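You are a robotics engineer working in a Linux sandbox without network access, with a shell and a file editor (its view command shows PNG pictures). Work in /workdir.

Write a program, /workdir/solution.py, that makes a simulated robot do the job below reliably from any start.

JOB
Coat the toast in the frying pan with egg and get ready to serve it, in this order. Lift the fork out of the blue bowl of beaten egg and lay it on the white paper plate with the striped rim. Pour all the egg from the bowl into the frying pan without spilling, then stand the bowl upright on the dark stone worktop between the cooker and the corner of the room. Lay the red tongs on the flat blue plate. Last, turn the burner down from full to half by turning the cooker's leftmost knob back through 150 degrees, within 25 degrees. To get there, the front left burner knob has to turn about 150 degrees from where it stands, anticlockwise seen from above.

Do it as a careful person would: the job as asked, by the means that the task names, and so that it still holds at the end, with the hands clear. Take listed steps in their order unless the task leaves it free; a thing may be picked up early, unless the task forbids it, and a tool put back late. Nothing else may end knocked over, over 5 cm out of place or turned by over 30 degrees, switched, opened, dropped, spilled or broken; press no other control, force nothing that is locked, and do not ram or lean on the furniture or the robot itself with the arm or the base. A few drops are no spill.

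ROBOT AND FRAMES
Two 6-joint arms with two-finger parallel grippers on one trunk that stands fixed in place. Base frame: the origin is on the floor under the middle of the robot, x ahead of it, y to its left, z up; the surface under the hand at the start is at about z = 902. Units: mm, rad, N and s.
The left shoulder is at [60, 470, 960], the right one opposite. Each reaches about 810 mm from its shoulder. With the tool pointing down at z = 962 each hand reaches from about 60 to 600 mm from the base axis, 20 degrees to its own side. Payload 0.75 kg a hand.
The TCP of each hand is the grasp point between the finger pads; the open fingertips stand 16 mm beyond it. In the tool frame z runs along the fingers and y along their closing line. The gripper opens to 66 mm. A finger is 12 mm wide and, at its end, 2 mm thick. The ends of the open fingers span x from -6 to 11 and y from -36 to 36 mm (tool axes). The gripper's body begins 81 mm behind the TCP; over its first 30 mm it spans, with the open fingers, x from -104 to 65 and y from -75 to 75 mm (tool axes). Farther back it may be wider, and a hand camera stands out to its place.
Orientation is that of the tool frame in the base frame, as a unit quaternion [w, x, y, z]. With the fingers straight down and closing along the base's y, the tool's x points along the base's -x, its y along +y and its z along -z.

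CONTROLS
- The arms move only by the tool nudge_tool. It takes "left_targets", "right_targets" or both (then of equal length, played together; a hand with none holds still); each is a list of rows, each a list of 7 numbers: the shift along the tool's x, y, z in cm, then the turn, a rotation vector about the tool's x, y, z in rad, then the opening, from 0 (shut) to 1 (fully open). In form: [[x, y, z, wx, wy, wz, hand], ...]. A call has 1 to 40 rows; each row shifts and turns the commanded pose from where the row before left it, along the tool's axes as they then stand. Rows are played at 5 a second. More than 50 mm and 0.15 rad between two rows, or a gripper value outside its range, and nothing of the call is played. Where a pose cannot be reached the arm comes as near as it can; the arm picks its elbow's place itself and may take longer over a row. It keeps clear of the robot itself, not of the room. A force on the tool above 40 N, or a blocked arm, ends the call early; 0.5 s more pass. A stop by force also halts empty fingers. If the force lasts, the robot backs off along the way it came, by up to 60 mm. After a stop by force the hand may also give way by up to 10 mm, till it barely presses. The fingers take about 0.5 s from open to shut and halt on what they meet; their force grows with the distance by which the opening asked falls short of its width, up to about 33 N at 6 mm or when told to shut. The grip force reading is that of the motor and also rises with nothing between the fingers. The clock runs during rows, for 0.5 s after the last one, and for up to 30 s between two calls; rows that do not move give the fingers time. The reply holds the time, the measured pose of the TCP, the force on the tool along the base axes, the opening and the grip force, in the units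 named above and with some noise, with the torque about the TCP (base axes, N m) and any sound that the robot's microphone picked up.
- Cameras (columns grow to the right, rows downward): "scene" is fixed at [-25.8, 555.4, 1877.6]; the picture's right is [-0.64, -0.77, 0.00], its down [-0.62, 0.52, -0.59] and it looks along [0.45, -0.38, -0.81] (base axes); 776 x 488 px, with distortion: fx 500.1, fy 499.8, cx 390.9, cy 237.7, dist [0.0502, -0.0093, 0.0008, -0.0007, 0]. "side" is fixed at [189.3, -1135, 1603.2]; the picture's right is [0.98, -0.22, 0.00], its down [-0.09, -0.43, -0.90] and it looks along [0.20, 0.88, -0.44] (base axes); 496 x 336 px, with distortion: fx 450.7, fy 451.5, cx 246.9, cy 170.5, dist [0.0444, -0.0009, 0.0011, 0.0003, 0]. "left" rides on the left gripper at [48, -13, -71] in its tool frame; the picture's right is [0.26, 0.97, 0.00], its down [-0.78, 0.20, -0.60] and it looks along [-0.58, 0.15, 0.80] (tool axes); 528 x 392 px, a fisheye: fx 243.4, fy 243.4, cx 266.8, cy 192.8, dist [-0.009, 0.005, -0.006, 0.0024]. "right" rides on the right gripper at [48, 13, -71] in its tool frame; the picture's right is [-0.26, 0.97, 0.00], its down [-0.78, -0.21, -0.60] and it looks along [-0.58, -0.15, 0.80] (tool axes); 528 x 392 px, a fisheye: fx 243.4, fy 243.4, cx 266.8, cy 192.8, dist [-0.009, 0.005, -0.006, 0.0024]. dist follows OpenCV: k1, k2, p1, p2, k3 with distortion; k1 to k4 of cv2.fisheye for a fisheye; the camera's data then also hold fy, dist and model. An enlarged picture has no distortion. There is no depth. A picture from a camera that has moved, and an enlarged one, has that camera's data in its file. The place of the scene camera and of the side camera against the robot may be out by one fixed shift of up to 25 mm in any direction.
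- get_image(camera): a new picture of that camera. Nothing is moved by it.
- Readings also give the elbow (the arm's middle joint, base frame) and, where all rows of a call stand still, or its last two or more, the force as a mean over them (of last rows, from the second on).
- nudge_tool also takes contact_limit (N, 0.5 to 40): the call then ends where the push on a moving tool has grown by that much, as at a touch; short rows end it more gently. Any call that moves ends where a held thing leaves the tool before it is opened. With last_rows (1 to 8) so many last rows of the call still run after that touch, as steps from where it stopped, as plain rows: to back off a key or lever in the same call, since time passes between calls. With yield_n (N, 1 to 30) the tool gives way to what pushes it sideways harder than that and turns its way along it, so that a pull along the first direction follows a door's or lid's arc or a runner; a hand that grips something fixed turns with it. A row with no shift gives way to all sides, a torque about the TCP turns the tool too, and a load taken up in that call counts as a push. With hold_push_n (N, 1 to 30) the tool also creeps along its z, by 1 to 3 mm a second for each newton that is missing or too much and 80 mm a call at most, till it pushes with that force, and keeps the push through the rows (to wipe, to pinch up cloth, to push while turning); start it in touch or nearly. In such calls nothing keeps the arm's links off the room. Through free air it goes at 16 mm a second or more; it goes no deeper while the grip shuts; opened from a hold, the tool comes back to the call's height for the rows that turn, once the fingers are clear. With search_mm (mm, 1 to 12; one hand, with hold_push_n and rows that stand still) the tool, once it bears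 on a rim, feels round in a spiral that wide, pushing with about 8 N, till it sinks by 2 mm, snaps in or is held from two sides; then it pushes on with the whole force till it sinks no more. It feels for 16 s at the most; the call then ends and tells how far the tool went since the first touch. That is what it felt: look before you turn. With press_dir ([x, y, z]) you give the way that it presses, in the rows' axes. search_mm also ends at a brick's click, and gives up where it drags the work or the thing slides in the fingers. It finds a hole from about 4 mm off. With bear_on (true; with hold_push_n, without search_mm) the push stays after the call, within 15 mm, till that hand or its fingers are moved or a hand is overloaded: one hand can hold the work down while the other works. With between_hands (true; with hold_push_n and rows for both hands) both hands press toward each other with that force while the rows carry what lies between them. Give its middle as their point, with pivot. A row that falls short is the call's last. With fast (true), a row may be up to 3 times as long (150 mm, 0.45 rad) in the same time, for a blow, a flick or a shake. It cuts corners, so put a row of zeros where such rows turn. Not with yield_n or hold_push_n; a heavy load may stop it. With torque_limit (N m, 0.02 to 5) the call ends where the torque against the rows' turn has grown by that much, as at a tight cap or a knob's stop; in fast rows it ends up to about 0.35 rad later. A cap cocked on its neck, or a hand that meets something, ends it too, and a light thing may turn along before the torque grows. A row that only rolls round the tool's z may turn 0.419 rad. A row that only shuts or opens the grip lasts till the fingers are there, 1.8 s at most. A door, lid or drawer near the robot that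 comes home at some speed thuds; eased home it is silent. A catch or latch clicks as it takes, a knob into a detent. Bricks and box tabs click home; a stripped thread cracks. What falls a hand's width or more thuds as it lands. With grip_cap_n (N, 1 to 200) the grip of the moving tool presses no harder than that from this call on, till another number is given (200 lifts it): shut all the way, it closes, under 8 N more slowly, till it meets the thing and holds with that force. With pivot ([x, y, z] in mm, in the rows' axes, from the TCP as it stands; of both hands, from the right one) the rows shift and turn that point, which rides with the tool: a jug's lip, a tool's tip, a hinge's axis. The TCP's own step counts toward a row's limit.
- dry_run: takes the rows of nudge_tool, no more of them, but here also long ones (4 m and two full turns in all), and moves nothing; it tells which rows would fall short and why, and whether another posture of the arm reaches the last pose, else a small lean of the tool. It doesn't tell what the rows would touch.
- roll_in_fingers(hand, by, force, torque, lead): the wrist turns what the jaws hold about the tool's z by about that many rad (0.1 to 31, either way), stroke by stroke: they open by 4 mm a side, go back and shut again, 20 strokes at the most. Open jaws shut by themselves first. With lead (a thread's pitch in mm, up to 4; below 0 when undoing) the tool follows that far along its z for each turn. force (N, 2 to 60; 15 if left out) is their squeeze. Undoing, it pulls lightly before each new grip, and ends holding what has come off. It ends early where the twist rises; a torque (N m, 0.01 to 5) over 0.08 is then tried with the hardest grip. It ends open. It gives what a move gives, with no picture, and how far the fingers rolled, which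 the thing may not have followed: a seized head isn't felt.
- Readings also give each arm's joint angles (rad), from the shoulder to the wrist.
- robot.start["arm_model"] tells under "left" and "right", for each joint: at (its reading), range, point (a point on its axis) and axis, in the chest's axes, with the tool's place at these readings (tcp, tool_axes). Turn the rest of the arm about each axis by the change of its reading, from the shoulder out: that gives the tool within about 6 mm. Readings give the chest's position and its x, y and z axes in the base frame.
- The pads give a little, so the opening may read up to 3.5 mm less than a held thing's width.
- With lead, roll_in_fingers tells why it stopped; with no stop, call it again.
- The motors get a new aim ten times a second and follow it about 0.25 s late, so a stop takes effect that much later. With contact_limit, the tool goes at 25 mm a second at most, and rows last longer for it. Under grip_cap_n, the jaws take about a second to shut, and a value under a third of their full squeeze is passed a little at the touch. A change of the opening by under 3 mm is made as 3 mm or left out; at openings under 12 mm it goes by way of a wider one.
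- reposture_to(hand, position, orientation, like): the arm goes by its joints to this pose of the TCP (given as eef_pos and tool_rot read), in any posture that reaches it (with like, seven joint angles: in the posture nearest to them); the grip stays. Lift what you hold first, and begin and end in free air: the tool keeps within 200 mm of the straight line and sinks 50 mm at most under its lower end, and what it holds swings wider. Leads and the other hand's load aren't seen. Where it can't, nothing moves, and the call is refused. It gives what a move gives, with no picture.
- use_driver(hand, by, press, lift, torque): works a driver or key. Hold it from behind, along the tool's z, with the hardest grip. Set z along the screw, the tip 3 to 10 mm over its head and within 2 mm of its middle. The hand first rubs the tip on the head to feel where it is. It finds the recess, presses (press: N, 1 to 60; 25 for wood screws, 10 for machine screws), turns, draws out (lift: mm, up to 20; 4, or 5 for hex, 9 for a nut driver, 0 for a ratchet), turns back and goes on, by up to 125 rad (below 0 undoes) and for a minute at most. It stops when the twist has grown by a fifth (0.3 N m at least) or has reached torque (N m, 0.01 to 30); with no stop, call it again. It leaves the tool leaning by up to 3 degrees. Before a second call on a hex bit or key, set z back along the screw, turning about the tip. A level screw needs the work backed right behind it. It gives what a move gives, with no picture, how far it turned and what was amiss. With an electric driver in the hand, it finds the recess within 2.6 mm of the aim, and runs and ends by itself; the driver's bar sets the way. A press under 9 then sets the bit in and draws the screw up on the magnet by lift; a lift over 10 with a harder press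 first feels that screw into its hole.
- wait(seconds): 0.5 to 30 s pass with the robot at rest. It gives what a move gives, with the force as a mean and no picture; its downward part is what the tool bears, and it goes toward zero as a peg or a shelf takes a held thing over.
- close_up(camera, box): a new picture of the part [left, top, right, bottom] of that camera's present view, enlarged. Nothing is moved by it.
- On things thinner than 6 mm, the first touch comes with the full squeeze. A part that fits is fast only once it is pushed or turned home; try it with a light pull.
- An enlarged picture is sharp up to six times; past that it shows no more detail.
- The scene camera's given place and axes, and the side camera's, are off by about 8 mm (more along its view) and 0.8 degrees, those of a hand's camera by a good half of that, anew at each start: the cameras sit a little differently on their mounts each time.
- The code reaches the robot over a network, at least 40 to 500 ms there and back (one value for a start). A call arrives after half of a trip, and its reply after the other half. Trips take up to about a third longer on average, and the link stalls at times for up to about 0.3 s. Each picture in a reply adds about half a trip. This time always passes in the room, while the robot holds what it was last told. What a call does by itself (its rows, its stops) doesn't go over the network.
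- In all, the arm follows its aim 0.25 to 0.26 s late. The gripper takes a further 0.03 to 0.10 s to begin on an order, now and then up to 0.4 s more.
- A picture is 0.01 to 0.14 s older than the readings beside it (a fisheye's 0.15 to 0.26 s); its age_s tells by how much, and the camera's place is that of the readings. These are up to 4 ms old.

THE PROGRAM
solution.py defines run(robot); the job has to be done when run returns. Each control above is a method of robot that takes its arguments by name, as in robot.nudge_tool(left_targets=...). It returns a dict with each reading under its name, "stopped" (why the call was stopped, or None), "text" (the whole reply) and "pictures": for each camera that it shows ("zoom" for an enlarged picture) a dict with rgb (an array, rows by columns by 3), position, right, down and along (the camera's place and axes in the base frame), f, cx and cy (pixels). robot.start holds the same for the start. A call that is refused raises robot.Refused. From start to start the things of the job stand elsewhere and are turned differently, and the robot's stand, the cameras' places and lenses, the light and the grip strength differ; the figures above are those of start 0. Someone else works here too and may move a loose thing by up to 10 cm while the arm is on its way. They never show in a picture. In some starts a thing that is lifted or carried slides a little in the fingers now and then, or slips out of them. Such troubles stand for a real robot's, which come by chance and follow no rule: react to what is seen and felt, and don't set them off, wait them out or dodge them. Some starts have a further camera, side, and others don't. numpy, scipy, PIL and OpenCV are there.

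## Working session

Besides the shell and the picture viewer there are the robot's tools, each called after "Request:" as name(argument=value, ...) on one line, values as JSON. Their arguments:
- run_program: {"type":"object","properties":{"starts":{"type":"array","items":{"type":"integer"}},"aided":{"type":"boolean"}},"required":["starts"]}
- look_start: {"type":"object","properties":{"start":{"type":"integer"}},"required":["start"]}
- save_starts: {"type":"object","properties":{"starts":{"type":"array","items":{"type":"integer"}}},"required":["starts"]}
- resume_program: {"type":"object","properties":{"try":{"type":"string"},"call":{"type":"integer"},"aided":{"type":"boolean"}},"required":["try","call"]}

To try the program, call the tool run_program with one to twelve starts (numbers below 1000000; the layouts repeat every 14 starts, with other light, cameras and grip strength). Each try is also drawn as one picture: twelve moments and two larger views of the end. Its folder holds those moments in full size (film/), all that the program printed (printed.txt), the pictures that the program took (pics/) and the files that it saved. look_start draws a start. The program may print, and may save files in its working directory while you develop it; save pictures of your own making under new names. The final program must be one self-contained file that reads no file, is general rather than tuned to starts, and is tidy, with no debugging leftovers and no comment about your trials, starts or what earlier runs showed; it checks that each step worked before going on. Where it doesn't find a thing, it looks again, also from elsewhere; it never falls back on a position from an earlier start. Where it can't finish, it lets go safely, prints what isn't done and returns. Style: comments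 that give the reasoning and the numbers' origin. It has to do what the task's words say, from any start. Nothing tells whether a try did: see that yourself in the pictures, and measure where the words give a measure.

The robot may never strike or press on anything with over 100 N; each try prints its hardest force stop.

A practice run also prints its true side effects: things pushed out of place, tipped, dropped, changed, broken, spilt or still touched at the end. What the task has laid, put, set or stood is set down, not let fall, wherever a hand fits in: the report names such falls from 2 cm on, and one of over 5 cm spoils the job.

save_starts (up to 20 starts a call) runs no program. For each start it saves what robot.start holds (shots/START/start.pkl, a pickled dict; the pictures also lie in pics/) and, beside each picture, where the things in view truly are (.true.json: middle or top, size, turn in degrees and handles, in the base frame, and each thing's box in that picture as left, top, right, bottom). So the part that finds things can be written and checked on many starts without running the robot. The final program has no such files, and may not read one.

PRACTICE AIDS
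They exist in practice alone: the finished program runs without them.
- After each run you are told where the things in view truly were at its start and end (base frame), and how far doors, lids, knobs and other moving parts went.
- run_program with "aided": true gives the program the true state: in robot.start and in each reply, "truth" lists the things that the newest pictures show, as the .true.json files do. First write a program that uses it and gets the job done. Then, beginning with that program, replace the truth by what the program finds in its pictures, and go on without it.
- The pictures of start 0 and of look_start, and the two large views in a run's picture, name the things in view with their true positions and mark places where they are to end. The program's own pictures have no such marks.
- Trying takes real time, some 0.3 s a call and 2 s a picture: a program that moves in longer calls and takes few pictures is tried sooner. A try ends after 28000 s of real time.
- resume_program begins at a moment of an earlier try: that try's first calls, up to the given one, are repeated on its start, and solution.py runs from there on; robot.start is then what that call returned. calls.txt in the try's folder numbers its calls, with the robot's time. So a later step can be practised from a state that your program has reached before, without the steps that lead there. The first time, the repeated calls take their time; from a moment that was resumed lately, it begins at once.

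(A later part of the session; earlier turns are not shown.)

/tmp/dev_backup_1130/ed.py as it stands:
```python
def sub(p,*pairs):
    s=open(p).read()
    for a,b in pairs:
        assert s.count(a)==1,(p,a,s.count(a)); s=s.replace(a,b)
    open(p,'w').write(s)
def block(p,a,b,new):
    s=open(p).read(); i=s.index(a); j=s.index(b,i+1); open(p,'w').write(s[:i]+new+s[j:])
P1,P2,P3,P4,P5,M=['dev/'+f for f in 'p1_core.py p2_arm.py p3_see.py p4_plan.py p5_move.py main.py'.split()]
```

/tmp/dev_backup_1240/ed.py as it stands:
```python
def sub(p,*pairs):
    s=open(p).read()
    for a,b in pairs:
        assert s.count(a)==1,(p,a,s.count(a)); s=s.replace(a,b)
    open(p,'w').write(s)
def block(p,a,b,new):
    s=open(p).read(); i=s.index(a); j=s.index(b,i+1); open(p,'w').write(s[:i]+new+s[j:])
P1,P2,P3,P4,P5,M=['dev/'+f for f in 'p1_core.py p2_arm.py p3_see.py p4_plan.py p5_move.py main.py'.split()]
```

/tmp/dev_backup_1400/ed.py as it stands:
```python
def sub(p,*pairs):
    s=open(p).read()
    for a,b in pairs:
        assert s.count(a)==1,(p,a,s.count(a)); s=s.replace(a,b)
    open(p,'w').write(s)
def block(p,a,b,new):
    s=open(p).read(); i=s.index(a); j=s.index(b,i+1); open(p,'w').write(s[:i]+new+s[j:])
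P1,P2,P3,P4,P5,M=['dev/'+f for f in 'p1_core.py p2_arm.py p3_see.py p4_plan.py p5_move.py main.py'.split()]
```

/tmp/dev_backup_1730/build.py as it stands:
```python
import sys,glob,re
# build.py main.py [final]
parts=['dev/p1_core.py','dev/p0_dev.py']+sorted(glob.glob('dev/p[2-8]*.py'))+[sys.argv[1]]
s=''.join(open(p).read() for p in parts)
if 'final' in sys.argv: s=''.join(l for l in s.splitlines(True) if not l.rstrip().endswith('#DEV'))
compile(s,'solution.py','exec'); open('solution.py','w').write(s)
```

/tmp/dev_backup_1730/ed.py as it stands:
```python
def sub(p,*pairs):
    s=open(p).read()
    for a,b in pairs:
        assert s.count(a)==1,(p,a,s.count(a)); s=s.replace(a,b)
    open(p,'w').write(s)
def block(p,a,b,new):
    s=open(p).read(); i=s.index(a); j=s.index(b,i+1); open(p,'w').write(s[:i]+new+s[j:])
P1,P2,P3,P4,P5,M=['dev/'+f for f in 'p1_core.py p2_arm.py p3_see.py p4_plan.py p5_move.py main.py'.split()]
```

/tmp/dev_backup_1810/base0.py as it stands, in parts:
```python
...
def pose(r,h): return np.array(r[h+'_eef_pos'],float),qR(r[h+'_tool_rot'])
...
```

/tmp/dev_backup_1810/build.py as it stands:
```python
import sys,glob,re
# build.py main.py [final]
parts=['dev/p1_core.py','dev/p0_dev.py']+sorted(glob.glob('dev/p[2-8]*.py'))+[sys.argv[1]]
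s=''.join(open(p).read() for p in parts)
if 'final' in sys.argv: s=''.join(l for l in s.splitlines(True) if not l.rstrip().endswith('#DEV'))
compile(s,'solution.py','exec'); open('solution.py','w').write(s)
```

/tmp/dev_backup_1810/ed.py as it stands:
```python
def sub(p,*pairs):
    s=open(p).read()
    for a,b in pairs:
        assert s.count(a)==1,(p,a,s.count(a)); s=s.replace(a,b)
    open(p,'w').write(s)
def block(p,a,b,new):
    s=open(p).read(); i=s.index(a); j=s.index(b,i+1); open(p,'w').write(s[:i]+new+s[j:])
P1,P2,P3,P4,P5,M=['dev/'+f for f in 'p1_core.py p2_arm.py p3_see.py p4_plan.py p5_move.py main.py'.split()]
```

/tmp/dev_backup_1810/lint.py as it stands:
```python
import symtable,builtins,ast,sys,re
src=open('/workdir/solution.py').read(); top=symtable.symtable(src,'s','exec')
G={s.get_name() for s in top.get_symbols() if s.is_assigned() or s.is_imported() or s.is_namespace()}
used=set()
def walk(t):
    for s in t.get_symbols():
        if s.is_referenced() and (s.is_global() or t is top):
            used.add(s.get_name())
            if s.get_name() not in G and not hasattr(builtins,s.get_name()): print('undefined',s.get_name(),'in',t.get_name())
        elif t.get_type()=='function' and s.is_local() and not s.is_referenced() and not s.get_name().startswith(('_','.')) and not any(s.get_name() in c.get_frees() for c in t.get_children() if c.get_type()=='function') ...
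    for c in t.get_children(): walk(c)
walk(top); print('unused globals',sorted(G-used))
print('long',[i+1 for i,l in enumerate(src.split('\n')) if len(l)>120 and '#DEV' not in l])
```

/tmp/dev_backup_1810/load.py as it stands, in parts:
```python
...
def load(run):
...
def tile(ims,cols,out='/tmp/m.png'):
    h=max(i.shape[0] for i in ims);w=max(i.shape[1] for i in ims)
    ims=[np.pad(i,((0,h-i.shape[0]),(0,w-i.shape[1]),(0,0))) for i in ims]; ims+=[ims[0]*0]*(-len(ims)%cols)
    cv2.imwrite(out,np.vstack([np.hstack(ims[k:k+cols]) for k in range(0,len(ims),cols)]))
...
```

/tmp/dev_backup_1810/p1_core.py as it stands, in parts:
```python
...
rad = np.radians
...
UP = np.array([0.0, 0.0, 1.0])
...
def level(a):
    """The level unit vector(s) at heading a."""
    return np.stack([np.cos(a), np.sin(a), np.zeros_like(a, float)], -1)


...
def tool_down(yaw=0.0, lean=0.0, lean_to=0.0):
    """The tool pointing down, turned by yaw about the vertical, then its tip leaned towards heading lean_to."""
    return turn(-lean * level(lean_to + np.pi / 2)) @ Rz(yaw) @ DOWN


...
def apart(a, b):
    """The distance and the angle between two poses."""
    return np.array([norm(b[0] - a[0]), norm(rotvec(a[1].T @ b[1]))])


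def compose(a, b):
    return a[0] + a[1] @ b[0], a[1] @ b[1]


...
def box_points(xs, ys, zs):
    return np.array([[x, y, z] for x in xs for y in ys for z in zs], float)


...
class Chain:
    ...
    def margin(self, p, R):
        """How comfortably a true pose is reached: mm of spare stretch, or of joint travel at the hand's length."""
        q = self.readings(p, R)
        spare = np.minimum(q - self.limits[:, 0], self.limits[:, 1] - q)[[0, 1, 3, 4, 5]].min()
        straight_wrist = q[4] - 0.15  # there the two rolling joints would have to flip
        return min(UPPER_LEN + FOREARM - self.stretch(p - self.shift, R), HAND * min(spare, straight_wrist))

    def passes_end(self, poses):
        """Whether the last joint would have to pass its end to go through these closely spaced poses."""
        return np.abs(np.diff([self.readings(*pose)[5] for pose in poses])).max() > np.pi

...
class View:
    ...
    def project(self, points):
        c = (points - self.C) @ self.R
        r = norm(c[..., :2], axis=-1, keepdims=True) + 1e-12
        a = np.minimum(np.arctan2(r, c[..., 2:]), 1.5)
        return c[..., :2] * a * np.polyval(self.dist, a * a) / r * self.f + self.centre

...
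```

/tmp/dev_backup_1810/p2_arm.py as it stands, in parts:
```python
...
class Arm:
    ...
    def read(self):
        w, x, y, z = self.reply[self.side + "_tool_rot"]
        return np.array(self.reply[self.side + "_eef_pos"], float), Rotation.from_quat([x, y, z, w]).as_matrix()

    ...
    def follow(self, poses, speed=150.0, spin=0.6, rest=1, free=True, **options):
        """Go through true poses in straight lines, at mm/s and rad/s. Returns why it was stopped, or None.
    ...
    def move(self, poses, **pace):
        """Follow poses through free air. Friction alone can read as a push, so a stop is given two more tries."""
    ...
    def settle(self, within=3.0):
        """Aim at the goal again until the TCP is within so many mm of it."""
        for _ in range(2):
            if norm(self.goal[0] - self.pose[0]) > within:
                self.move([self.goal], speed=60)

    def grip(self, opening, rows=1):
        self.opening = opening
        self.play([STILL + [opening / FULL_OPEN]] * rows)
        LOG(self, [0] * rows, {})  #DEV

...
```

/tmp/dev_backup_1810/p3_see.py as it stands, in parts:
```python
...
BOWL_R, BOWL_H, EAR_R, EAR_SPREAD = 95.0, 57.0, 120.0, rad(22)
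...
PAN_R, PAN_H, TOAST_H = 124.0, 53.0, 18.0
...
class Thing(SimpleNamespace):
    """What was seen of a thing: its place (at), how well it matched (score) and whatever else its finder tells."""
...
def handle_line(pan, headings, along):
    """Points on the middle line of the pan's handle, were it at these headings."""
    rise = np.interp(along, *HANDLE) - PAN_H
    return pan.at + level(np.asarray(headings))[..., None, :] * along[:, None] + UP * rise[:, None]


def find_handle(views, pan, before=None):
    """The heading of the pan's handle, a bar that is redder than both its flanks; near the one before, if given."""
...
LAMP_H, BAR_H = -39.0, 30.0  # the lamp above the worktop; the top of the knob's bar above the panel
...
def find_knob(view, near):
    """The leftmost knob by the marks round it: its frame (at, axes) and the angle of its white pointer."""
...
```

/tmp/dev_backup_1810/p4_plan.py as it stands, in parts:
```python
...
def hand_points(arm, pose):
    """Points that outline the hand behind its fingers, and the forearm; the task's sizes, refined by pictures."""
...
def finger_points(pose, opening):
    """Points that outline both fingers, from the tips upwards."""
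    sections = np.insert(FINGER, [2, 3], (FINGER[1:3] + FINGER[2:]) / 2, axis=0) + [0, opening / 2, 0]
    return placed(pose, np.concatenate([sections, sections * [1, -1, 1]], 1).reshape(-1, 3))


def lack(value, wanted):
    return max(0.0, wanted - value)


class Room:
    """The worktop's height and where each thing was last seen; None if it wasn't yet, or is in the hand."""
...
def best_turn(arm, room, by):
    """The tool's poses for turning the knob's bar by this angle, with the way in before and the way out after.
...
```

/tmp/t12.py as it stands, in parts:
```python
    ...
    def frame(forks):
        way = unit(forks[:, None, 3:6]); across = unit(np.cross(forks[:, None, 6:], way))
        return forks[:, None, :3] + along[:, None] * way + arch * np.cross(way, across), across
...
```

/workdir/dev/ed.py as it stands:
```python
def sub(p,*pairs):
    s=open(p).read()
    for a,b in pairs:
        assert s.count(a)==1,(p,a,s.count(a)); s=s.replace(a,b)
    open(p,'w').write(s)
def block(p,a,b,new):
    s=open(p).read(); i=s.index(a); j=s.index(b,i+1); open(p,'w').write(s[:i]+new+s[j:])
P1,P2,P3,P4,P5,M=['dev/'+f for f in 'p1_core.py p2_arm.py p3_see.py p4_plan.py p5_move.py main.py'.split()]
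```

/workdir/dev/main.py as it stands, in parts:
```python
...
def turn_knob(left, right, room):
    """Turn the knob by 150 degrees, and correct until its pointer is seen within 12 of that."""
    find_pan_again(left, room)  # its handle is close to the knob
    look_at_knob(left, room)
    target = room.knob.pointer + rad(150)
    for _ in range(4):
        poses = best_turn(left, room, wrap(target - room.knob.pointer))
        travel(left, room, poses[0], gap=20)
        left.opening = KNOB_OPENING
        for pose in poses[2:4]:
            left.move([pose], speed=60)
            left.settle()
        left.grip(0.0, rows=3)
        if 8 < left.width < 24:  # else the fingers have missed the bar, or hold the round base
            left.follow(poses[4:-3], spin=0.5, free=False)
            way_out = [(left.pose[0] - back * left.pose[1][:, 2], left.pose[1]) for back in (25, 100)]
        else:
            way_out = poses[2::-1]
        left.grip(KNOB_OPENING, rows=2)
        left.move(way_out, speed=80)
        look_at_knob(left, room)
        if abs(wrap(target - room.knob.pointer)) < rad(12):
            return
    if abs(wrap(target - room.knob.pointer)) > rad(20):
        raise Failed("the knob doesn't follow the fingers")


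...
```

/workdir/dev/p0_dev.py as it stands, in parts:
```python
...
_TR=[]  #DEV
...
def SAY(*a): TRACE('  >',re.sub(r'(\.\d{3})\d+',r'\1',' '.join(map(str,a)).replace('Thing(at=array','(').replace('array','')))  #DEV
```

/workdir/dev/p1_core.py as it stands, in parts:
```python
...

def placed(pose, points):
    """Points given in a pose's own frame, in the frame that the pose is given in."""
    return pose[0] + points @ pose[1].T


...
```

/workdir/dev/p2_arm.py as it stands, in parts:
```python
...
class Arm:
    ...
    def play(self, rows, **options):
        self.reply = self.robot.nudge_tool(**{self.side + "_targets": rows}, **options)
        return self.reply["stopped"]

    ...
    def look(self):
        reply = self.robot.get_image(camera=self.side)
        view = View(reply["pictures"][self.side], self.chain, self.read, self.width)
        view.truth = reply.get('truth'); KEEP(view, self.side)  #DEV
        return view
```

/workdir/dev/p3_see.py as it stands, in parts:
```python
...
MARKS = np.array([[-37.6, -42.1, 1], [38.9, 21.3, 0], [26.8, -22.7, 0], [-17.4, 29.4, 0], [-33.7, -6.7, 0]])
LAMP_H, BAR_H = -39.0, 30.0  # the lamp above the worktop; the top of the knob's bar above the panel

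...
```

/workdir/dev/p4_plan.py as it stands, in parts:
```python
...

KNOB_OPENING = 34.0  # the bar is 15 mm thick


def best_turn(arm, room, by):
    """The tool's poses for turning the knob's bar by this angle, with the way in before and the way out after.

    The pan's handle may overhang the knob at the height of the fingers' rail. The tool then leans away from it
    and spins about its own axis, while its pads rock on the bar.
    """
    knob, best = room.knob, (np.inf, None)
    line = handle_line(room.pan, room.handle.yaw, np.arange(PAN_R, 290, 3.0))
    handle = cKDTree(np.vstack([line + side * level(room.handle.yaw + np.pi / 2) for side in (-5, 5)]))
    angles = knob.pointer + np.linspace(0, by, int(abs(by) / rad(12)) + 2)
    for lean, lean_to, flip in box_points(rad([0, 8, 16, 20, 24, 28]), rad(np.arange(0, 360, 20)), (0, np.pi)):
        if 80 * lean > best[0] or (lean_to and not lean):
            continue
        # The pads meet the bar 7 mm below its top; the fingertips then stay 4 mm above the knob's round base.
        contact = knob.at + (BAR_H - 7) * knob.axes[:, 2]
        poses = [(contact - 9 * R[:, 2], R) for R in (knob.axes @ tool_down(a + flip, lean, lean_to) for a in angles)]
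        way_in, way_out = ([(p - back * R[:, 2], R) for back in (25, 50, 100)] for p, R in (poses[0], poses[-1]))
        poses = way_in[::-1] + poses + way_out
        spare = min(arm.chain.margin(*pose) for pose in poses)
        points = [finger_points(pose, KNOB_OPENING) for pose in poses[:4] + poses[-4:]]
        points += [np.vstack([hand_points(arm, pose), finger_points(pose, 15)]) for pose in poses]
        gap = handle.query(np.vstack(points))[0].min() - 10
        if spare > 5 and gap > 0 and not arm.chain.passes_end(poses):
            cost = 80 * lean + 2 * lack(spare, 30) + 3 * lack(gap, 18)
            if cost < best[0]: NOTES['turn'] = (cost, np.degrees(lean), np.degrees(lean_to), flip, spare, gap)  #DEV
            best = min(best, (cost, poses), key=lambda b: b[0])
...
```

```bash
cd /workdir; grep -E "^  > (left|right|knob|turn|pan|bowl \(|STEP)" runs/025_start56/trace.txt | cut -c1-230; awk '/STEP turning/{f=1} f' runs/025_start56/trace.txt | cut -c1-200; echo; grep -E "^  > (left|right|knob|turn)" runs/025_start58/trace.txt | cut -c1-230; diff <(awk '{print $4}' runs/024_start58/calls.txt | uniq -c | head -150 | tr '\n' ' ' | sed 's/  */ /g; s/nudge_tool/n/g; s/get_image/g/g') /dev/null
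```

```text
  > STEP finding the things
  > left [65 61 41 48 31 78 50 54 85 59 79] [-0.0, 0.32, -1.51, -2.62, 1.44, 0.68] [1.4 2.8 1. ]
  > bowl (([516.3, 306. , 973.5]), score=0.003, ears=3.001)
  > pan (([615.2,  47. , 966.9]), score=0.003)
  > pan's handle Thing(yaw=3.185, score=0.568)
  > knob (([327.2,  57. , 877.5]), score=0.708) (([360.8,  98.7, 891. ]), 59.999, 0.283) [0.2 0.5 0.1 0.2 0.2]
  > right [50 24 34 66 42 63 67 35 54 55 62] [0.0, -0.12, -1.45, 0.45, -0.27, 0.52] [-2.1 -1.9  3.6]
  > STEP laying the fork on the paper plate
  > bowl (([516.1, 306.5, 972.6]), score=0.002, ears=3.071) 
  > STEP pouring the egg into the pan
  > pan (([615.1,  47. , 967.3]), score=0.002) 
  > right sees pan (([609.8,  47.8, 966.8]), score=0.001)
  > bowl (([516.4, 306.3, 973. ]), score=0.002, ears=3.071) 
  > pan (([613.7,  45.3, 967.3]), score=0.001)
  > pan (([614.2,  46.3, 966.6]), score=0.001)
  > pan (([612.6,  45.8, 968.5]), score=0.001)
  > STEP standing the bowl on the worktop
  > bowl (([585.5, 331. , 973. ]), score=0.002, ears=0.383) 
  > STEP laying the tongs on the blue plate
  > STEP turning the burner down
  > pan (([615.3,  47. , 967.5]), score=0.002) 
  > knob None (([360.4,  98.3, 891.4]), 59.000, 0.284) [0.4 0.  0.3 0.2 0.1]
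  > turn 150.000 [ 43.8  28.  300.    3.1  32.8  16.4]
  > STEP turning the burner down
   t=328.2 wall=1790 l n=11  p=[ 517.  142. 1117.] off=[-1.9  4.7 -0.4] rot=[0.7 0.2 0.9] m=41 F=[-17.  13. -11.] w=66.0 g=0.1 
   view 59 left wall=1796
  > pan (([615.3,  47. , 967.5]), score=0.002) 
   t=332.0 wall=1802 l n=11  p=[ 310.  110. 1063.] off=[ 3.4 -1.4  1. ] rot=[ 0.1 -1.2 -0. ] m=94 F=[  7. -10.  -1.] w=66.0 g=0.2 
   view 60 left wall=1808
  > knob None (([360.4,  98.3, 891.4]), 59.000, 0.284) [0.4 0.  0.3 0.2 0.1]
  > turn 150.000 [ 43.8  28.  300.    3.1  32.8  16.4]
   t=339.7 wall=1821 l n=23  p=[285. 143. 992.] off=[-1.4  1.2  3.5] rot=[-0.  -0.5 -0. ] m=76 F=[  3. -14.  -0.] w=66.0 g=0.0 
   t=342.2 wall=1826 l n=8  p=[331. 111. 937.] off=[ 1.  -0.5  1.2] rot=[-0.6  0.2  0.3] m=39 F=[-7. 10.  4.] w=34.0 g=0.1 
   t=343.9 wall=1834 l n=4  p=[342. 104. 924.] off=[-3.   1.8  5.2] rot=[-0.5  0.1  0.1] m=33 F=[-24.  26.  17.] w=35.5 g=5.0 
   t=345.1 wall=1836 l n=2  p=[342. 104. 924.] off=[-3.2  2.   5.2] rot=[-0.6  0.   0.5] m=35 F=[-5.  4.  5.] w=34.8 g=1.9 stopped in row 2 (left hand): the force on the tool passed its limit at 47 N 
   t=346.5 wall=1839 l n=2  p=[342. 103. 924.] off=[-3.4  1.6  5.3] rot=[ 0.1 -0.5 -0.2] m=35 F=[-6.  4.  6.] w=35.0 g=3.3 stopped in row 2 (left hand): the force on the tool passed its limit at 52 N 
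   t=347.9 wall=1842 l n=2  p=[342. 103. 924.] off=[-3.3  1.5  5.5] rot=[-0.8 -0.3  0.6] m=35 F=[-6.  4.  7.] w=35.0 g=2.7 stopped in row 2 (left hand): the force on the tool passed its limit at 48 N 
   t=354.3 wall=1851 l n=27  p=[ 307.  374. 1142.] off=[ 6.9 -1.8 -3.7] rot=[-0.9  0.5 -0.1] m=77 F=[ -8.   2. -10.] w=65.8 g=0.0 
   t=356.0 wall=1854 r n=4  p=[ 299. -376. 1146.] off=[-1.3  0.5  0.7] rot=[-0.1 -0.2  0.3] m=68 F=[-10.  -3. -12.] w=66.0 g=0.1 

  > left [46 37 38 46 69 79 56 58 70 56 99] [-0.0, -0.31, -0.94, -0.05, 0.16, 2.46] [1.7 1.2 0.1]
  > knob (([269.6,  10.5, 878.5]), score=0.624) (([305. ,  51.4, 891.8]), 59.999, 0.333) [0.5 0.1 0.3 0.2 0.2]
  > right [29 25 42 32 22 54 46 41 30 39 25] [-0.0, 0.46, -1.2, 3.93, 0.07, 0.02] [-0.6 -3.   5. ]
  > right sees pan (([533.2,  -8. , 961.1]), score=0.002)
  > knob None (([304.8,  51.3, 891.4]), 59.999, 0.329) [0.2 0.1 0.4 0.5 0.2]
  > turn 150.000 [28.9 20.  60.   3.1 58.4 17.7]
  > knob None (([304.8,  51.6, 891.8]), 210.000, 0.317) [0.3 0.1 0.6 0.2 0.3]
1d0
<  1 n 1 g 1 n 1 g 1 n 1 g 1 n 1 g 1 n 1 g 1 n 1 g 1 n 1 g 1 n 1 g 1 n 1 g 1 n 1 g 1 n 1 g 1 n 1 g 2 n 1 g 1 n 1 g 1 n 1 g 1 n 1 g 1 n 1 g 1 n 1 g 1 n 1 g 1 n 1 g 1 n 1 g 1 n 1 g 1 n 1 g 1 n 1 g 1 n 1 g 1 n 1 g 3 n 1 g 4 n 1 g 5 n 1 g 1 n 1 g 1 n 1 g 1 n 1 g 1 n 1 g 2 n 1 g 3 n 1 g 4 n 1 g 1 n 1 g 1 n 1 g 2 n 1 g 3 n 1 g 1 n 2 g 1 n 2 g 2 n 2 g 2 n 2 g 1 n 2 g 1 n 1 g 1 n 1 g 1 n 1 g 1 n 1 g 1 n 1 g 2 n 3 g 1 n 1 g 6 n 1 g 1 n 1 g 1 n 1 g 1 n 1 g 2 n 1 g 1 n 1 g 1 n 1 g 1 n 1 g 1 n 1 g 4 n 1 g 7 n 1 g 2 n 1 g 1 n 1 g 8 n 1 g 2 n 
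\ No newline at end of file
```

```bash
cd /workdir; grep -H "> turn" runs/0{1[0-9],2[0-9]}*/trace.txt | sed 's/runs.//; s/.trace.txt: *> turn//; s/  */ /g' | awk '{s=$1; sub(/.*start/,"",s); print s%14, $0}' | sort -n | awk '$1==0 || NR%6==0'; awk '{print $1,$2,$4}' runs/024_start58/calls.txt | sed 's/nudge_tool/n/; s/get_image/g/' | sed -n '48,100p' | tr '\n' ';'; ls runs/024_start58/pics | grep png | tr '\n' ' '
```

```text
0 025_start56 150.000 [ 43.8 28. 300. 3.1 32.8 16.4]
3 014_start3 150.000 [33.5 24. 60. 3.1 38.3 18.8]
5 013_start5 150.000 [33.5 24. 60. 3.1 37.5 20.1]
7 013_start7 150.000 [33.5 24. 60. 3.1 39.2 18. ]
9 017_start37 150.000 [27.9 20. 40. 3.1 79.1 18.3]
12 022_start40 150.000 [ 27.9 20. 40. 3.1 128.5 18.1]
48 96.2 n;49 96.4 g;50 98.1 n;51 98.2 g;52 102.3 n;53 102.4 g;54 104.1 n;55 105.0 n;56 106.0 n;57 106.2 g;58 108.0 n;59 109.4 n;60 110.8 n;61 114.5 n;62 114.5 g;63 116.1 n;64 117.9 n;65 119.1 n;66 121.1 n;67 124.1 n;68 124.2 g;69 130.2 n;70 130.3 g;71 134.1 n;72 134.2 g;73 136.9 n;74 137.1 g;75 145.4 n;76 145.5 g;77 147.0 n;78 148.0 n;79 148.1 g;80 149.7 n;81 151.1 n;82 152.5 n;83 152.6 g;84 156.8 n;85 157.8 n;86 159.2 n;87 165.4 n;88 165.5 g;89 167.4 n;90 167.5 g;91 175.6 n;92 175.7 g;93 177.3 n;94 178.3 n;95 178.4 g;96 180.1 n;97 181.5 n;98 182.9 n;99 183.0 g;100 187.2 n;000_left.png 000_right.png 000_scene.png 000_side.png 002_left.png 004_left.png 006_left.png 009_left.png 011_left.png 014_left.png 016_left.png 019_left.png 021_left.png 023_left.png 026_left.png 029_left.png 033_right.png 035_right.png 037_right.png 040_right.png 042_right.png 045_right.png 047_right.png 050_right.png 052_right.png 054_right.png 057_right.png 060_left.png 062_left.png 065_left.png 069_left.png 076_left.png 083_left.png 086_left.png 088_right.png 090_left.png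 094_left.png 097_left.png 101_left.png 108_left.png 110_left.png 113_left.png 116_left.png 120_left.png 123_right.png 124_left.png 126_right.png 127_left.png 130_right.png 131_left.png 135_right.png 136_left.png 138_right.png 139_left.png 141_left.png 144_left.png 146_left.png 148_left.png 150_left.png 154_left.png 155_left.png 156_right.png 158_left.png 166_left.png 169_right.png 171_right.png 173_right.png 176_right.png 179_right.png 181_right.png 183_right.png 186_right.png 191_right.png 200_right.png 203_left.png 205_left.png 216_left.png 
```

View /workdir/runs/024_start58/film.png

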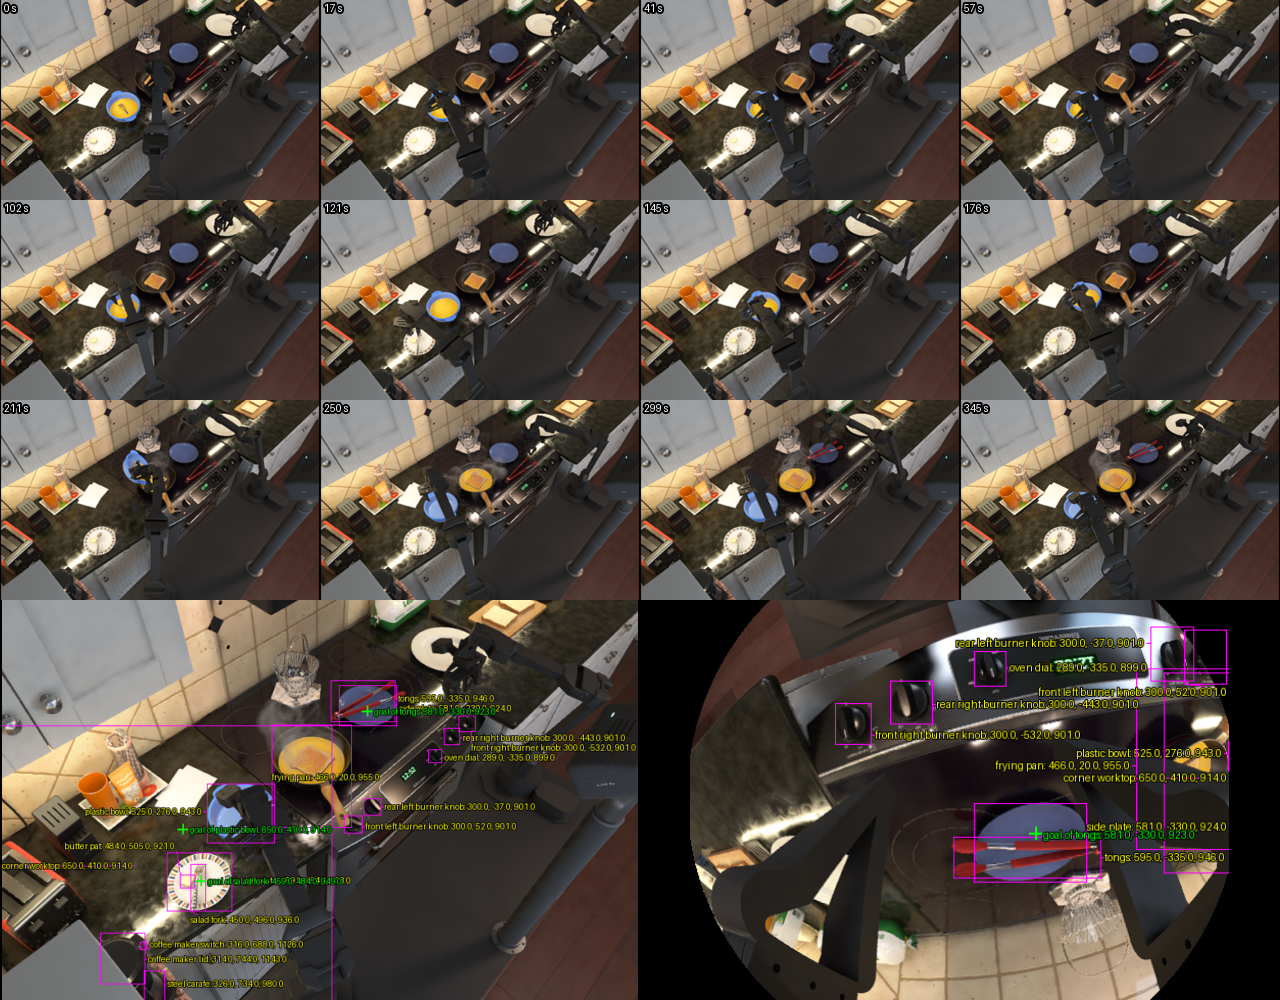

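```bash
cd /workdir; python3 - <<'E'
import cv2,numpy as np
ims=[cv2.resize(cv2.imread(f'runs/024_start58/pics/{n}.png'),None,fx=.62,fy=.62) for n in '086_left 090_left 101_left 108_left 110_left 113_left 088_right 123_right'.split()]
cv2.imwrite('/tmp/m.png',np.vstack([np.hstack(ims[:4]),np.hstack(ims[4:])]))
E
for s in 51 52 53 54 55 57 58 59 60; do echo $s $(ls runs/024_start$s/pics | grep -c left.png) $(ls runs/024_start$s/pics | grep -c right.png) $(cat runs/024_start$s/printed.txt | wc -l); done; grep -l "" runs/*start0/trace.txt runs/*start14/trace.txt | xargs grep -H "turn \|turned" | cut -c1-150 | tail
```

```text
51 41 24 0
52 46 20 0
53 38 21 0
54 38 21 0
55 38 21 0
57 37 20 0
58 46 29 0
59 37 20 0
60 37 20 0grep: runs/*start14/trace.txt: No such file or directory
```

View /tmp/m.png

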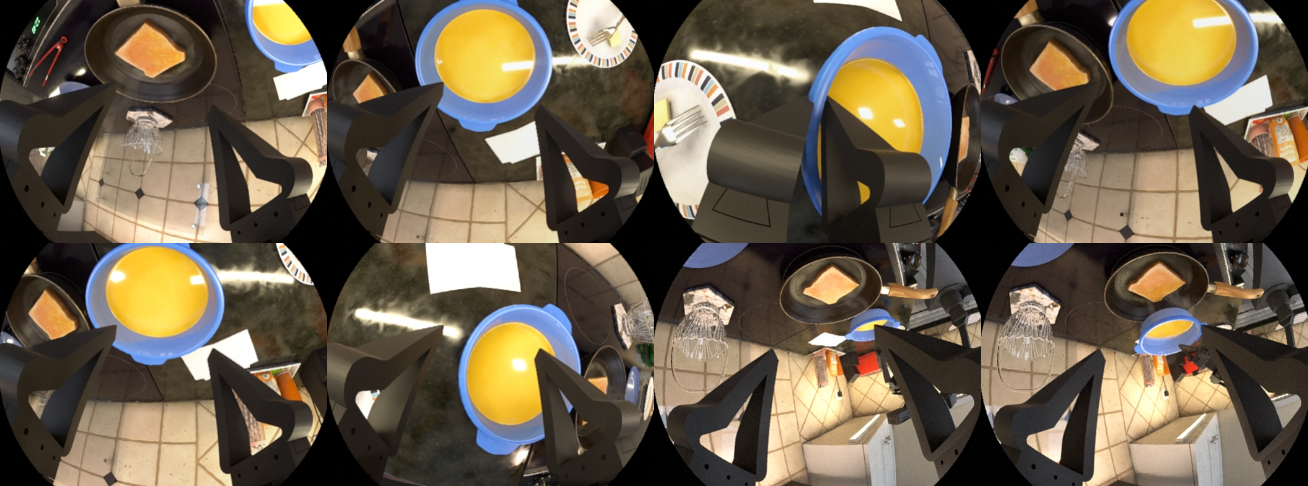

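```bash
cd /workdir; cat > /tmp/k1.py <<'E'
exec(open('/workdir/dev/load.py').read())
exec(open('/workdir/dev/main.py').read().split('_play = ')[0])
def setup(run):
    V,d=load(run); txt=open(f'runs/{run}/trace.txt').read(); room=Room()
    g=lambda n:Thing(at=np.array(eval(re.search(n+r' \(\(\[(.*?)\]',txt).group(1))))
    room.pan=g('> pan'); room.top=g('> bowl').at[2]-BOWL_H
    room.handle=Thing(yaw=float(re.search(r'handle Thing\(yaw=([\d.]+)',txt).group(1)))
    k=np.array(eval(re.search(r'> knob None \(\(\[(.*?)\]',txt).group(1)))
    i=int(re.search(r'view (\d+) left[^\n]*\n  > knob None',txt).group(1))
    room.knob=find_knob(V[i],k)
    return Thing(chain=V[i].chain),room
if __name__=='__main__':
  arm,room=setup('025_start56'); knob=room.knob; by=rad(150)
  line = handle_line(room.pan, room.handle.yaw, np.arange(PAN_R, 290, 3.0))
  handle = cKDTree(np.vstack([line + side * level(room.handle.yaw + np.pi / 2) for side in (-5, 5)]))
  angles = knob.pointer + np.linspace(0, by, int(abs(by) / rad(12)) + 2)
  for lean in rad([0,8,16,20,24,28]):
    out=[]
    for lean_to,flip,_ in box_points(rad(np.arange(0,360,20)),(0,np.pi),[0]):
        contact = knob.at + (BAR_H - 7) * knob.axes[:, 2]
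        poses = [(contact - 11 * R[:, 2], R) for R in (knob.axes @ tool_down(a + flip, lean, lean_to) for a in angles)]
        spare = min(arm.chain.margin(*pose) for pose in poses)
        gaps=[handle.query(np.vstack([hand_points(arm, pose), finger_points(pose, 15)]))[0].min()-10 for pose in poses]
        if spare>5 and not arm.chain.passes_end(poses): out.append((min(gaps),np.degrees(lean_to),flip,spare,gaps))
    for o in sorted(out,key=lambda o:-o[0])[:2]: print(round(np.degrees(lean)),np.array(o[:4]),np.round(o[4]).astype(int))
E
python3 /tmp/k1.py
```

```text
0 [  3.3   0.    3.1 159.6] [ 8 11 16 23 24 22 16  8  3  5  8 11 11  8]
0 [  3.3  20.    3.1 159.6] [ 8 11 16 23 24 22 16  8  3  5  8 11 11  8]
8 [ 12.8 280.    3.1 120.6] [15 18 24 30 30 29 21 15 13 14 17 20 21 17]
8 [ 12.5 260.    3.1 125.6] [14 18 23 30 30 27 19 14 13 14 17 20 21 15]
16 [ 20.7 280.    3.1  80.2] [23 27 32 39 38 35 28 22 21 22 26 29 30 24]
16 [ 20.2 260.    3.1  92.4] [23 26 32 38 37 32 25 21 20 22 25 28 29 21]
20 [ 25.2 280.    3.1  59.5] [28 32 37 43 42 39 32 27 25 27 30 35 35 28]
20 [ 24.7 260.    3.1  76.8] [27 31 36 42 41 35 29 25 25 26 29 33 32 25]
24 [ 30.  280.    3.1  38.5] [32 36 41 47 46 43 36 31 30 32 35 40 40 33]
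24 [ 29.  260.    3.1  62.7] [32 35 40 46 45 39 33 30 29 31 34 38 36 29]
28 [ 34.9 280.    3.1  17.1] [37 41 46 51 51 47 41 36 35 37 40 45 45 37]
28 [ 33.6 260.    3.1  50.9] [36 39 44 50 50 43 37 34 34 36 38 43 40 34]
```

```bash
cd /workdir; cat > /tmp/k2.py <<'E'
exec(open('/tmp/k1.py').read().split("if __name__")[0])
arm,room=setup('025_start56'); V,d=load('025_start56')
best_turn(arm,room,rad(150)); print(_TR[-1])
for i,v in enumerate(V):
    h=find_handle([v],room.pan,room.handle)
    if h: print(i,'L' if v.chain.mirror<0 else 'R',round(np.degrees(h.yaw),1),round(h.score,2),end='; ')
im=[]
for i in (11,59,60):
    x=V[i].rgb[...,::-1].copy()
    for p in V[i].project(handle_line(room.pan,rad(181),np.arange(124,290,10.))): cv2.circle(x,tuple(p.astype(int)),1,(0,255,0),-1)
    im.append(x)
tile(im,3)
E
python3 /tmp/k2.py
```

```text
  > turn 150.0 [ 27.9  20.  280.    3.1  58.7  18.6]
1 L 182.5 0.57; 3 L 183.0 0.47; 13 R 181.0 0.65; 15 R 180.5 0.53; 30 R 180.0 0.46; 35 R 180.5 0.46; 37 R 180.5 0.48; 
```

View /tmp/m.png

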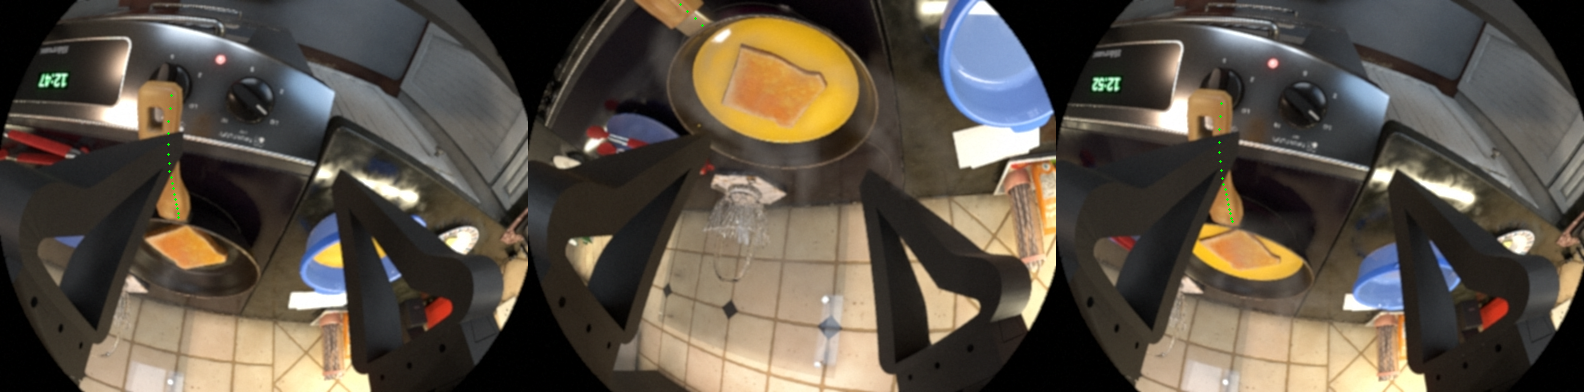

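```bash
cd /workdir; cat > /tmp/k3.py <<'E'
exec(open('/tmp/k1.py').read().split("if __name__")[0])
import glob
for f in sorted(glob.glob('runs/02[25]*/trace.txt'))+sorted(glob.glob('runs/017*/trace.txt')):
    run=f.split('/')[1]; txt=open(f).read()
    try: arm,room=setup(run)
    except Exception as e: print(run,'-'); continue
    V,d=load(run); out=[]
    for m in re.finditer(r'view (\d+) left[^\n]*\n  > knob',txt):
        find_handle([V[int(m.group(1))]],room.pan,room.handle); w=find_handle.debug; out.append(f'{w.argmax()/2:.1f}:{w.max():.2f}')
    print(run,round(np.degrees(room.handle.yaw),1),*out)
E
python3 /tmp/k3.py
```

```text
022_start40 155.0 154.0:0.62 154.5:0.59 154.5:0.62
022_start41 155.4 155.0:0.61 155.0:0.66 155.0:0.65
022_start43 156.5 155.0:0.65 155.0:0.63 155.5:0.64
022_start44 155.4 154.5:0.65 154.0:0.66 154.5:0.66
022_start45 155.4 155.0:0.68
022_start46 155.0 154.0:0.65 154.5:0.65 154.5:0.66
022_start47 155.0 154.0:0.62 154.0:0.65 154.0:0.64
022_start48 156.5 155.5:0.66 155.5:0.68 155.5:0.67
022_start49 156.0 155.5:0.68 156.0:0.71 155.5:0.71
022_start50 155.4 154.5:0.67 154.5:0.65 155.0:0.64
025_start56 182.5 182.5:0.02 0.0:0.00
025_start58 155.4 154.0:0.64 154.5:0.66 154.5:0.66
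017_start30 -
017_start31 155.4 154.5:0.66 155.0:0.66 154.5:0.67
017_start32 155.0 154.0:0.62 154.5:0.65 154.5:0.66
017_start33 154.5 153.0:0.62 153.5:0.62 153.0:0.61
017_start34 156.0 155.5:0.67 155.5:0.64 155.5:0.66
017_start35 155.4 155.0:0.64 155.0:0.64 155.0:0.64
017_start36 155.4 154.5:0.64 155.0:0.65 155.0:0.64
017_start37 155.4 154.5:0.65 154.5:0.65 154.5:0.66
017_start38 154.5 153.0:0.60 153.0:0.61 153.0:0.62
017_start39 154.5 153.5:0.66 153.5:0.65 154.0:0.64
```

```bash
cd /workdir; python3 - <<'E'
exec(open('dev/ed.py').read())
sub(P1,('''def placed(pose, points):''','''def backed(pose, distance):
    """The tool's pose, drawn back along its fingers."""
    return pose[0] - distance * pose[1][:, 2], pose[1]


def placed(pose, points):'''))
sub(P3,("LAMP_H, BAR_H = -39.0, 30.0  # the lamp above the worktop; the top of the knob's bar above the panel",
"LAMP_H = -39.0  # above the worktop\nBASE_H, BAR_H = 12.5, 30.0  # the tops of the knob's round base and of its bar, above the panel"))
sub(P4,('''KNOB_OPENING = 34.0  # the bar is 15 mm thick

''','''KNOB_OPENING = 34.0  # the bar is 15 mm thick


def astride_bar(knob, R):
    """The tool's pose on the knob's bar at rotation R in the knob's frame.

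    Its axis passes through the middle of the bar's flanks, and the lowest corner of its fingertips stays 3 mm above
    the round base. On a bar that they hold aslant, the fingertips' backs are up to 24 mm apart.
    """
    middle = (BAR_H - 7) * UP, R
    lowest = placed(middle, box_points((-6, 11), (-12, 12), [16]))[:, 2].min()
    return compose((knob.at, knob.axes), backed(middle, (lowest - BASE_H - 3) / R[2, 2]))

'''),
('''        # The pads meet the bar 7 mm below its top; the fingertips then stay 4 mm above the knob's round base.
        contact = knob.at + (BAR_H - 7) * knob.axes[:, 2]
        poses = [(contact - 9 * R[:, 2], R) for R in (knob.axes @ tool_down(a + flip, lean, lean_to) for a in angles)]
        way_in, way_out = ([(p - back * R[:, 2], R) for back in (25, 50, 100)] for p, R in (poses[0], poses[-1]))
''','''        poses = [astride_bar(knob, tool_down(angle + flip, lean, lean_to)) for angle in angles]
        way_in, way_out = ([backed(pose, back) for back in (25, 50, 100)] for pose in (poses[0], poses[-1]))
'''))
sub(M,('''        for pose in poses[2:4]:
            left.move([pose], speed=60)
            left.settle()
        left.grip(0.0, rows=3)
        if 8 < left.width < 24:  # else the fingers have missed the bar, or hold the round base
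            left.follow(poses[4:-3], spin=0.5, free=False)
            way_out = [(left.pose[0] - back * left.pose[1][:, 2], left.pose[1]) for back in (25, 100)]
''','''        left.move(poses[2:3], speed=60)
        left.settle()
        # A fingertip may come to rest on the knob's round base; the turn then keeps to that depth.
        left.follow(poses[3:4], speed=40, free=False)
        short = max(0.0, (poses[3][0] - left.pose[0]) @ poses[3][1][:, 2])
        SAY('short', short)  #DEV
        left.grip(0.0, rows=3)
        if 8 < left.width < 24:  # else the fingers have missed the bar, or hold the round base
            left.follow([backed(pose, short) for pose in poses[4:-3]], spin=0.5, free=False)
            way_out = [backed(left.pose, back) for back in (25, 100)]
'''))
E
python3 - <<'E'
exec(open('/tmp/k1.py').read().split("if __name__")[0])
for run,h in ('025_start56',180.5),('025_start56',182.5),('025_start58',154.5),('022_start41',155),('022_start49',155.5):
    arm,room=setup(run); room.handle.yaw=rad(h); P=best_turn(arm,room,rad(150)); print(run,_TR[-1])
    k=room.knob; print('   back',np.round([((k.at+23*k.axes[:,2])-p)@R[:,2] for p,R in P[3:-3]],1))
E
for r in 022_start40 022_start41 022_start43 022_start46; do awk '/> turn /{f=1} f' runs/$r/trace.txt | sed -n 3,7p | cut -c1-130; done
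```

```text
025_start56   > turn 150.0 [ 33.5  24.  300.    3.1  48.   18. ]
   back [14.8 15.  14.9 14.6 13.9 13.  13.4 14.2 14.8 15.  15.  14.7 14.1 13.2]
025_start56   > turn 150.0 [ 24.9  16.  300.    3.1  83.4  17.1]
   back [12.7 12.9 12.8 12.6 12.1 11.5 11.8 12.3 12.7 12.9 12.8 12.6 12.2 11.7]
025_start58   > turn 150.0 [27.9 20.  40.   3.1 86.4 18.2]
   back [11.5 12.1 12.6 12.8 12.9 12.8 12.5 13.  13.5 13.9 13.9 13.8 13.4 12.8]
022_start41   > turn 150.0 [25.7 16.  60.   3.1 58.8 16.9]
   back [ 9.9 10.6 11.1 11.6 11.9 12.  12.  11.9 11.8 12.3 12.7 12.8 12.8 12.6]
022_start49   > turn 150.0 [27.9 20.  60.   3.1 45.2 19.5]
   back [10.2 11.  11.7 12.3 12.7 12.9 12.9 12.7 12.5 13.2 13.7 13.9 13.9 13.7]
   t=349.1 wall=2076 l n=8  p=[323.  90. 938.] off=[-2.6 -3.9  0.2] rot=[-0.4  0.1 -0.1] m=148 F=[-2. -2.  5.] w=33.9 g=0.1 
   t=350.6 wall=2080 l n=2  p=[326.  94. 936.] off=[ 0.1 -0.1 -2.2] rot=[ 0.3 -0.  -0.5] m=151 F=[  4. -17.  -3.] w=33.9 g=0.0 
   t=352.2 wall=2089 l n=3  p=[341.  99. 921.] off=[-0.8 -0.3  1.4] rot=[ 0.1  0.1 -0.1] m=154 F=[-1. -2.  4.] w=33.9 g=0.0 
   t=354.0 wall=2093 l n=3  p=[341.  99. 920.] off=[-0.8  0.1  0.7] rot=[-0.  -0.1  0.3] m=154 F=[-3.  5.  4.] w=15.1 g=22.3 
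   t=362.8 wall=2113 l n=39  p=[336.  96. 921.] off=[-5.7 -3.7  1. ] rot=[-0.5 -0.2 -0.6] m=155 F=[-6. -4.  7.] w=14.5 g=22.2 
   t=271.0 wall=1869 l n=8  p=[324.  40. 936.] off=[-3.2 -2.3 -2.7] rot=[ 0.1 -0.  -0. ] m=101 F=[ 0. -2.  5.] w=33.6 g=0.1 
   t=272.0 wall=1879 l n=2  p=[327.  42. 938.] off=[ 0.2  0.1 -0.6] rot=[0.1 0.1 0. ] m=101 F=[  5. -19.  -3.] w=33.6 g=0.0 
   t=273.4 wall=1881 l n=4  p=[343.  48. 921.] off=[-0.5 -0.1  0.7] rot=[ 0.2  0.3 -0.4] m=106 F=[ 0. -4.  6.] w=33.6 g=0.1 
   t=274.8 wall=1883 l n=3  p=[343.  48. 920.] off=[-0.7  0.1 -0.2] rot=[ 0.4  0.3 -0.3] m=105 F=[-3.  4.  7.] w=15.0 g=33.3 
   t=283.4 wall=1898 l n=40  p=[337.  43. 921.] off=[-6.2 -4.5  0.3] rot=[-0.3 -0.2 -0.6] m=106 F=[-6. -7. 10.] w=14.3 g=32.5 
   t=389.3 wall=1975 l n=7  p=[279.  34. 939.] off=[-3.2 -2.2  0.3] rot=[-0.  -0.2 -0.1] m=84 F=[  4. -20.   1.] w=33.6 g=0.0 
   t=390.6 wall=1984 l n=2  p=[283.  36. 939.] off=[-0.  -0.1  0.4] rot=[-0.  -0.1 -0.2] m=86 F=[  3. -17.  -1.] w=33.6 g=0.1 
   t=392.3 wall=1988 l n=4  p=[296.  44. 918.] off=[-0.1  0.2 -1.4] rot=[-0.1  0.2 -0. ] m=94 F=[-2. -6.  6.] w=33.6 g=0.1 
   t=394.0 wall=1992 l n=3  p=[298.  44. 919.] off=[ 1.2  0.  -0.2] rot=[-0.1 -0.2 -0. ] m=94 F=[-0. -6.  9.] w=14.1 g=21.5 
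   t=402.6 wall=2012 l n=39  p=[291.  39. 921.] off=[-5.5 -4.5  1.8] rot=[-0.  -0.  -0.9] m=92 F=[-5.  0.  6.] w=15.7 g=21.7 
   t=279.6 wall=1633 l n=7  p=[326.  43. 936.] off=[ 0.9  1.1 -0.4] rot=[-0.1  0.1 -0.1] m=79 F=[  6. -23.  -1.] w=33.9 g=0.1 
   t=280.8 wall=1639 l n=3  p=[339.  49. 916.] off=[-0.3 -0.6 -1.2] rot=[-0.1 -0.2 -0.1] m=86 F=[-0. -8.  8.] w=33.9 g=0.0 
   t=282.2 wall=1642 l n=3  p=[338.  49. 917.] off=[-0.9 -0.6  0. ] rot=[-0.1 -0.3 -0.1] m=86 F=[-7. 14.  5.] w=13.9 g=32.9 
   t=290.9 wall=1659 l n=40  p=[334.  46. 920.] off=[-5.3 -3.6  2.3] rot=[ 0.1  0.2 -0.8] m=84 F=[-7.  2.  6.] w=15.7 g=33.4 
   t=292.5 wall=1661 l n=2  p=[333.  46. 920.] off=[-5.6 -3.8  2.3] rot=[-0.   0.1 -0.8] m=85 F=[-0.  1. -0.] w=33.9 g=0.1 
```

```bash
cd /workdir; python3 - <<'E'
exec(open('dev/ed.py').read())
block(P4,'def astride_bar','def best_turn','''def astride_bar(knob, R):
    """The tool's pose on the knob's bar, at rotation R in the knob's frame.

    The pads meet the bar 7 mm below its top and the fingertips reach 7 mm farther; less where the tool leans so
    much that a corner of theirs would come within 1 mm of the round base.
    """
    pose = backed(((BAR_H - 7) * UP, R), 9)
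    lowest = placed(pose, box_points((-6, 11), (-11, 11), [16]))[:, 2].min()  # the fingertips, shut on the bar
    return compose((knob.at, knob.axes), backed(pose, lack(lowest, BASE_H + 1) / -R[2, 2]))


''')
E
python3 - <<'E'
exec(open('/tmp/k1.py').read().split("if __name__")[0])
for run,h in ('025_start56',180.5),('025_start56',182.5),('025_start58',154.5),('022_start41',155),('022_start49',155.5):
    arm,room=setup(run); room.handle.yaw=rad(h); P=best_turn(arm,room,rad(150)); print(run,_TR[-1])
    k=room.knob; print('   back',np.round([((k.at+23*k.axes[:,2])-p)@R[:,2] for p,R in P[3:-3]],1))
E
python3 dev/build.py dev/main.py; python3 dev/lint.py | tail -2; for s in 0 14 28 42; do python3 - <<E
import json,glob
f=sorted(glob.glob('shots/$s/pics/*scene.true.json')+glob.glob('shots/$s/*scene.true.json'))
t=json.load(open(f[0])); t=t if isinstance(t,list) else t.get('things',t)
print($s,[(x['name'],x.get('centre'),x.get('yaw')) for x in t if 'pan' in x['name'] or 'bowl' in x['name']])
E
done
```

```text
025_start56   > turn 150.0 [ 37.8  24.  300.    3.1  47.2  16.6]
   back [12.3 12.5 12.5 12.2 11.6 10.8 11.1 11.9 12.3 12.5 12.4 12.1 11.4 10.6]
025_start56   > turn 150.0 [ 27.4  16.  300.    3.1  82.5  16.3]
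   back [10.4 10.6 10.5 10.3 10.   9.4  9.7 10.2 10.5 10.6 10.5 10.3  9.9  9.3]
025_start58   > turn 150.0 [27.9 20.  60.   3.1 58.1 19.8]
   back [ 9.   9.   9.4  9.9 10.3 10.4 10.4 10.2 10.  10.7 11.2 11.5 11.5 11.4]
022_start41   > turn 150.0 [27.9 20.  40.   3.1 79.8 18.5]
   back [ 9.3  9.8 10.2 10.4 10.4 10.3  9.9 10.6 11.1 11.4 11.6 11.4 11.1 10.5]
022_start49   > turn 150.0 [27.9 20.  60.   3.1 46.2 18.5]
   back [ 9.   9.   9.5 10.  10.3 10.4 10.4 10.2 10.1 10.7 11.2 11.5 11.5 11.4]
unused globals ['ys', 'z']
long []
0 [('plastic bowl', [513.0, 308.0, 943.0], 175.0), ('frying pan', [525.0, 45.0, 955.0], -179.0)]
14 [('plastic bowl', [513.0, 308.0, 943.0], 175.0), ('frying pan', [525.0, 45.0, 955.0], -179.0)]
28 [('plastic bowl', [513.0, 308.0, 943.0], 175.0), ('frying pan', [525.0, 45.0, 955.0], -179.0)]
42 [('plastic bowl', [513.0, 308.0, 943.0], 175.0), ('frying pan', [525.0, 45.0, 955.0], -179.0)]
```

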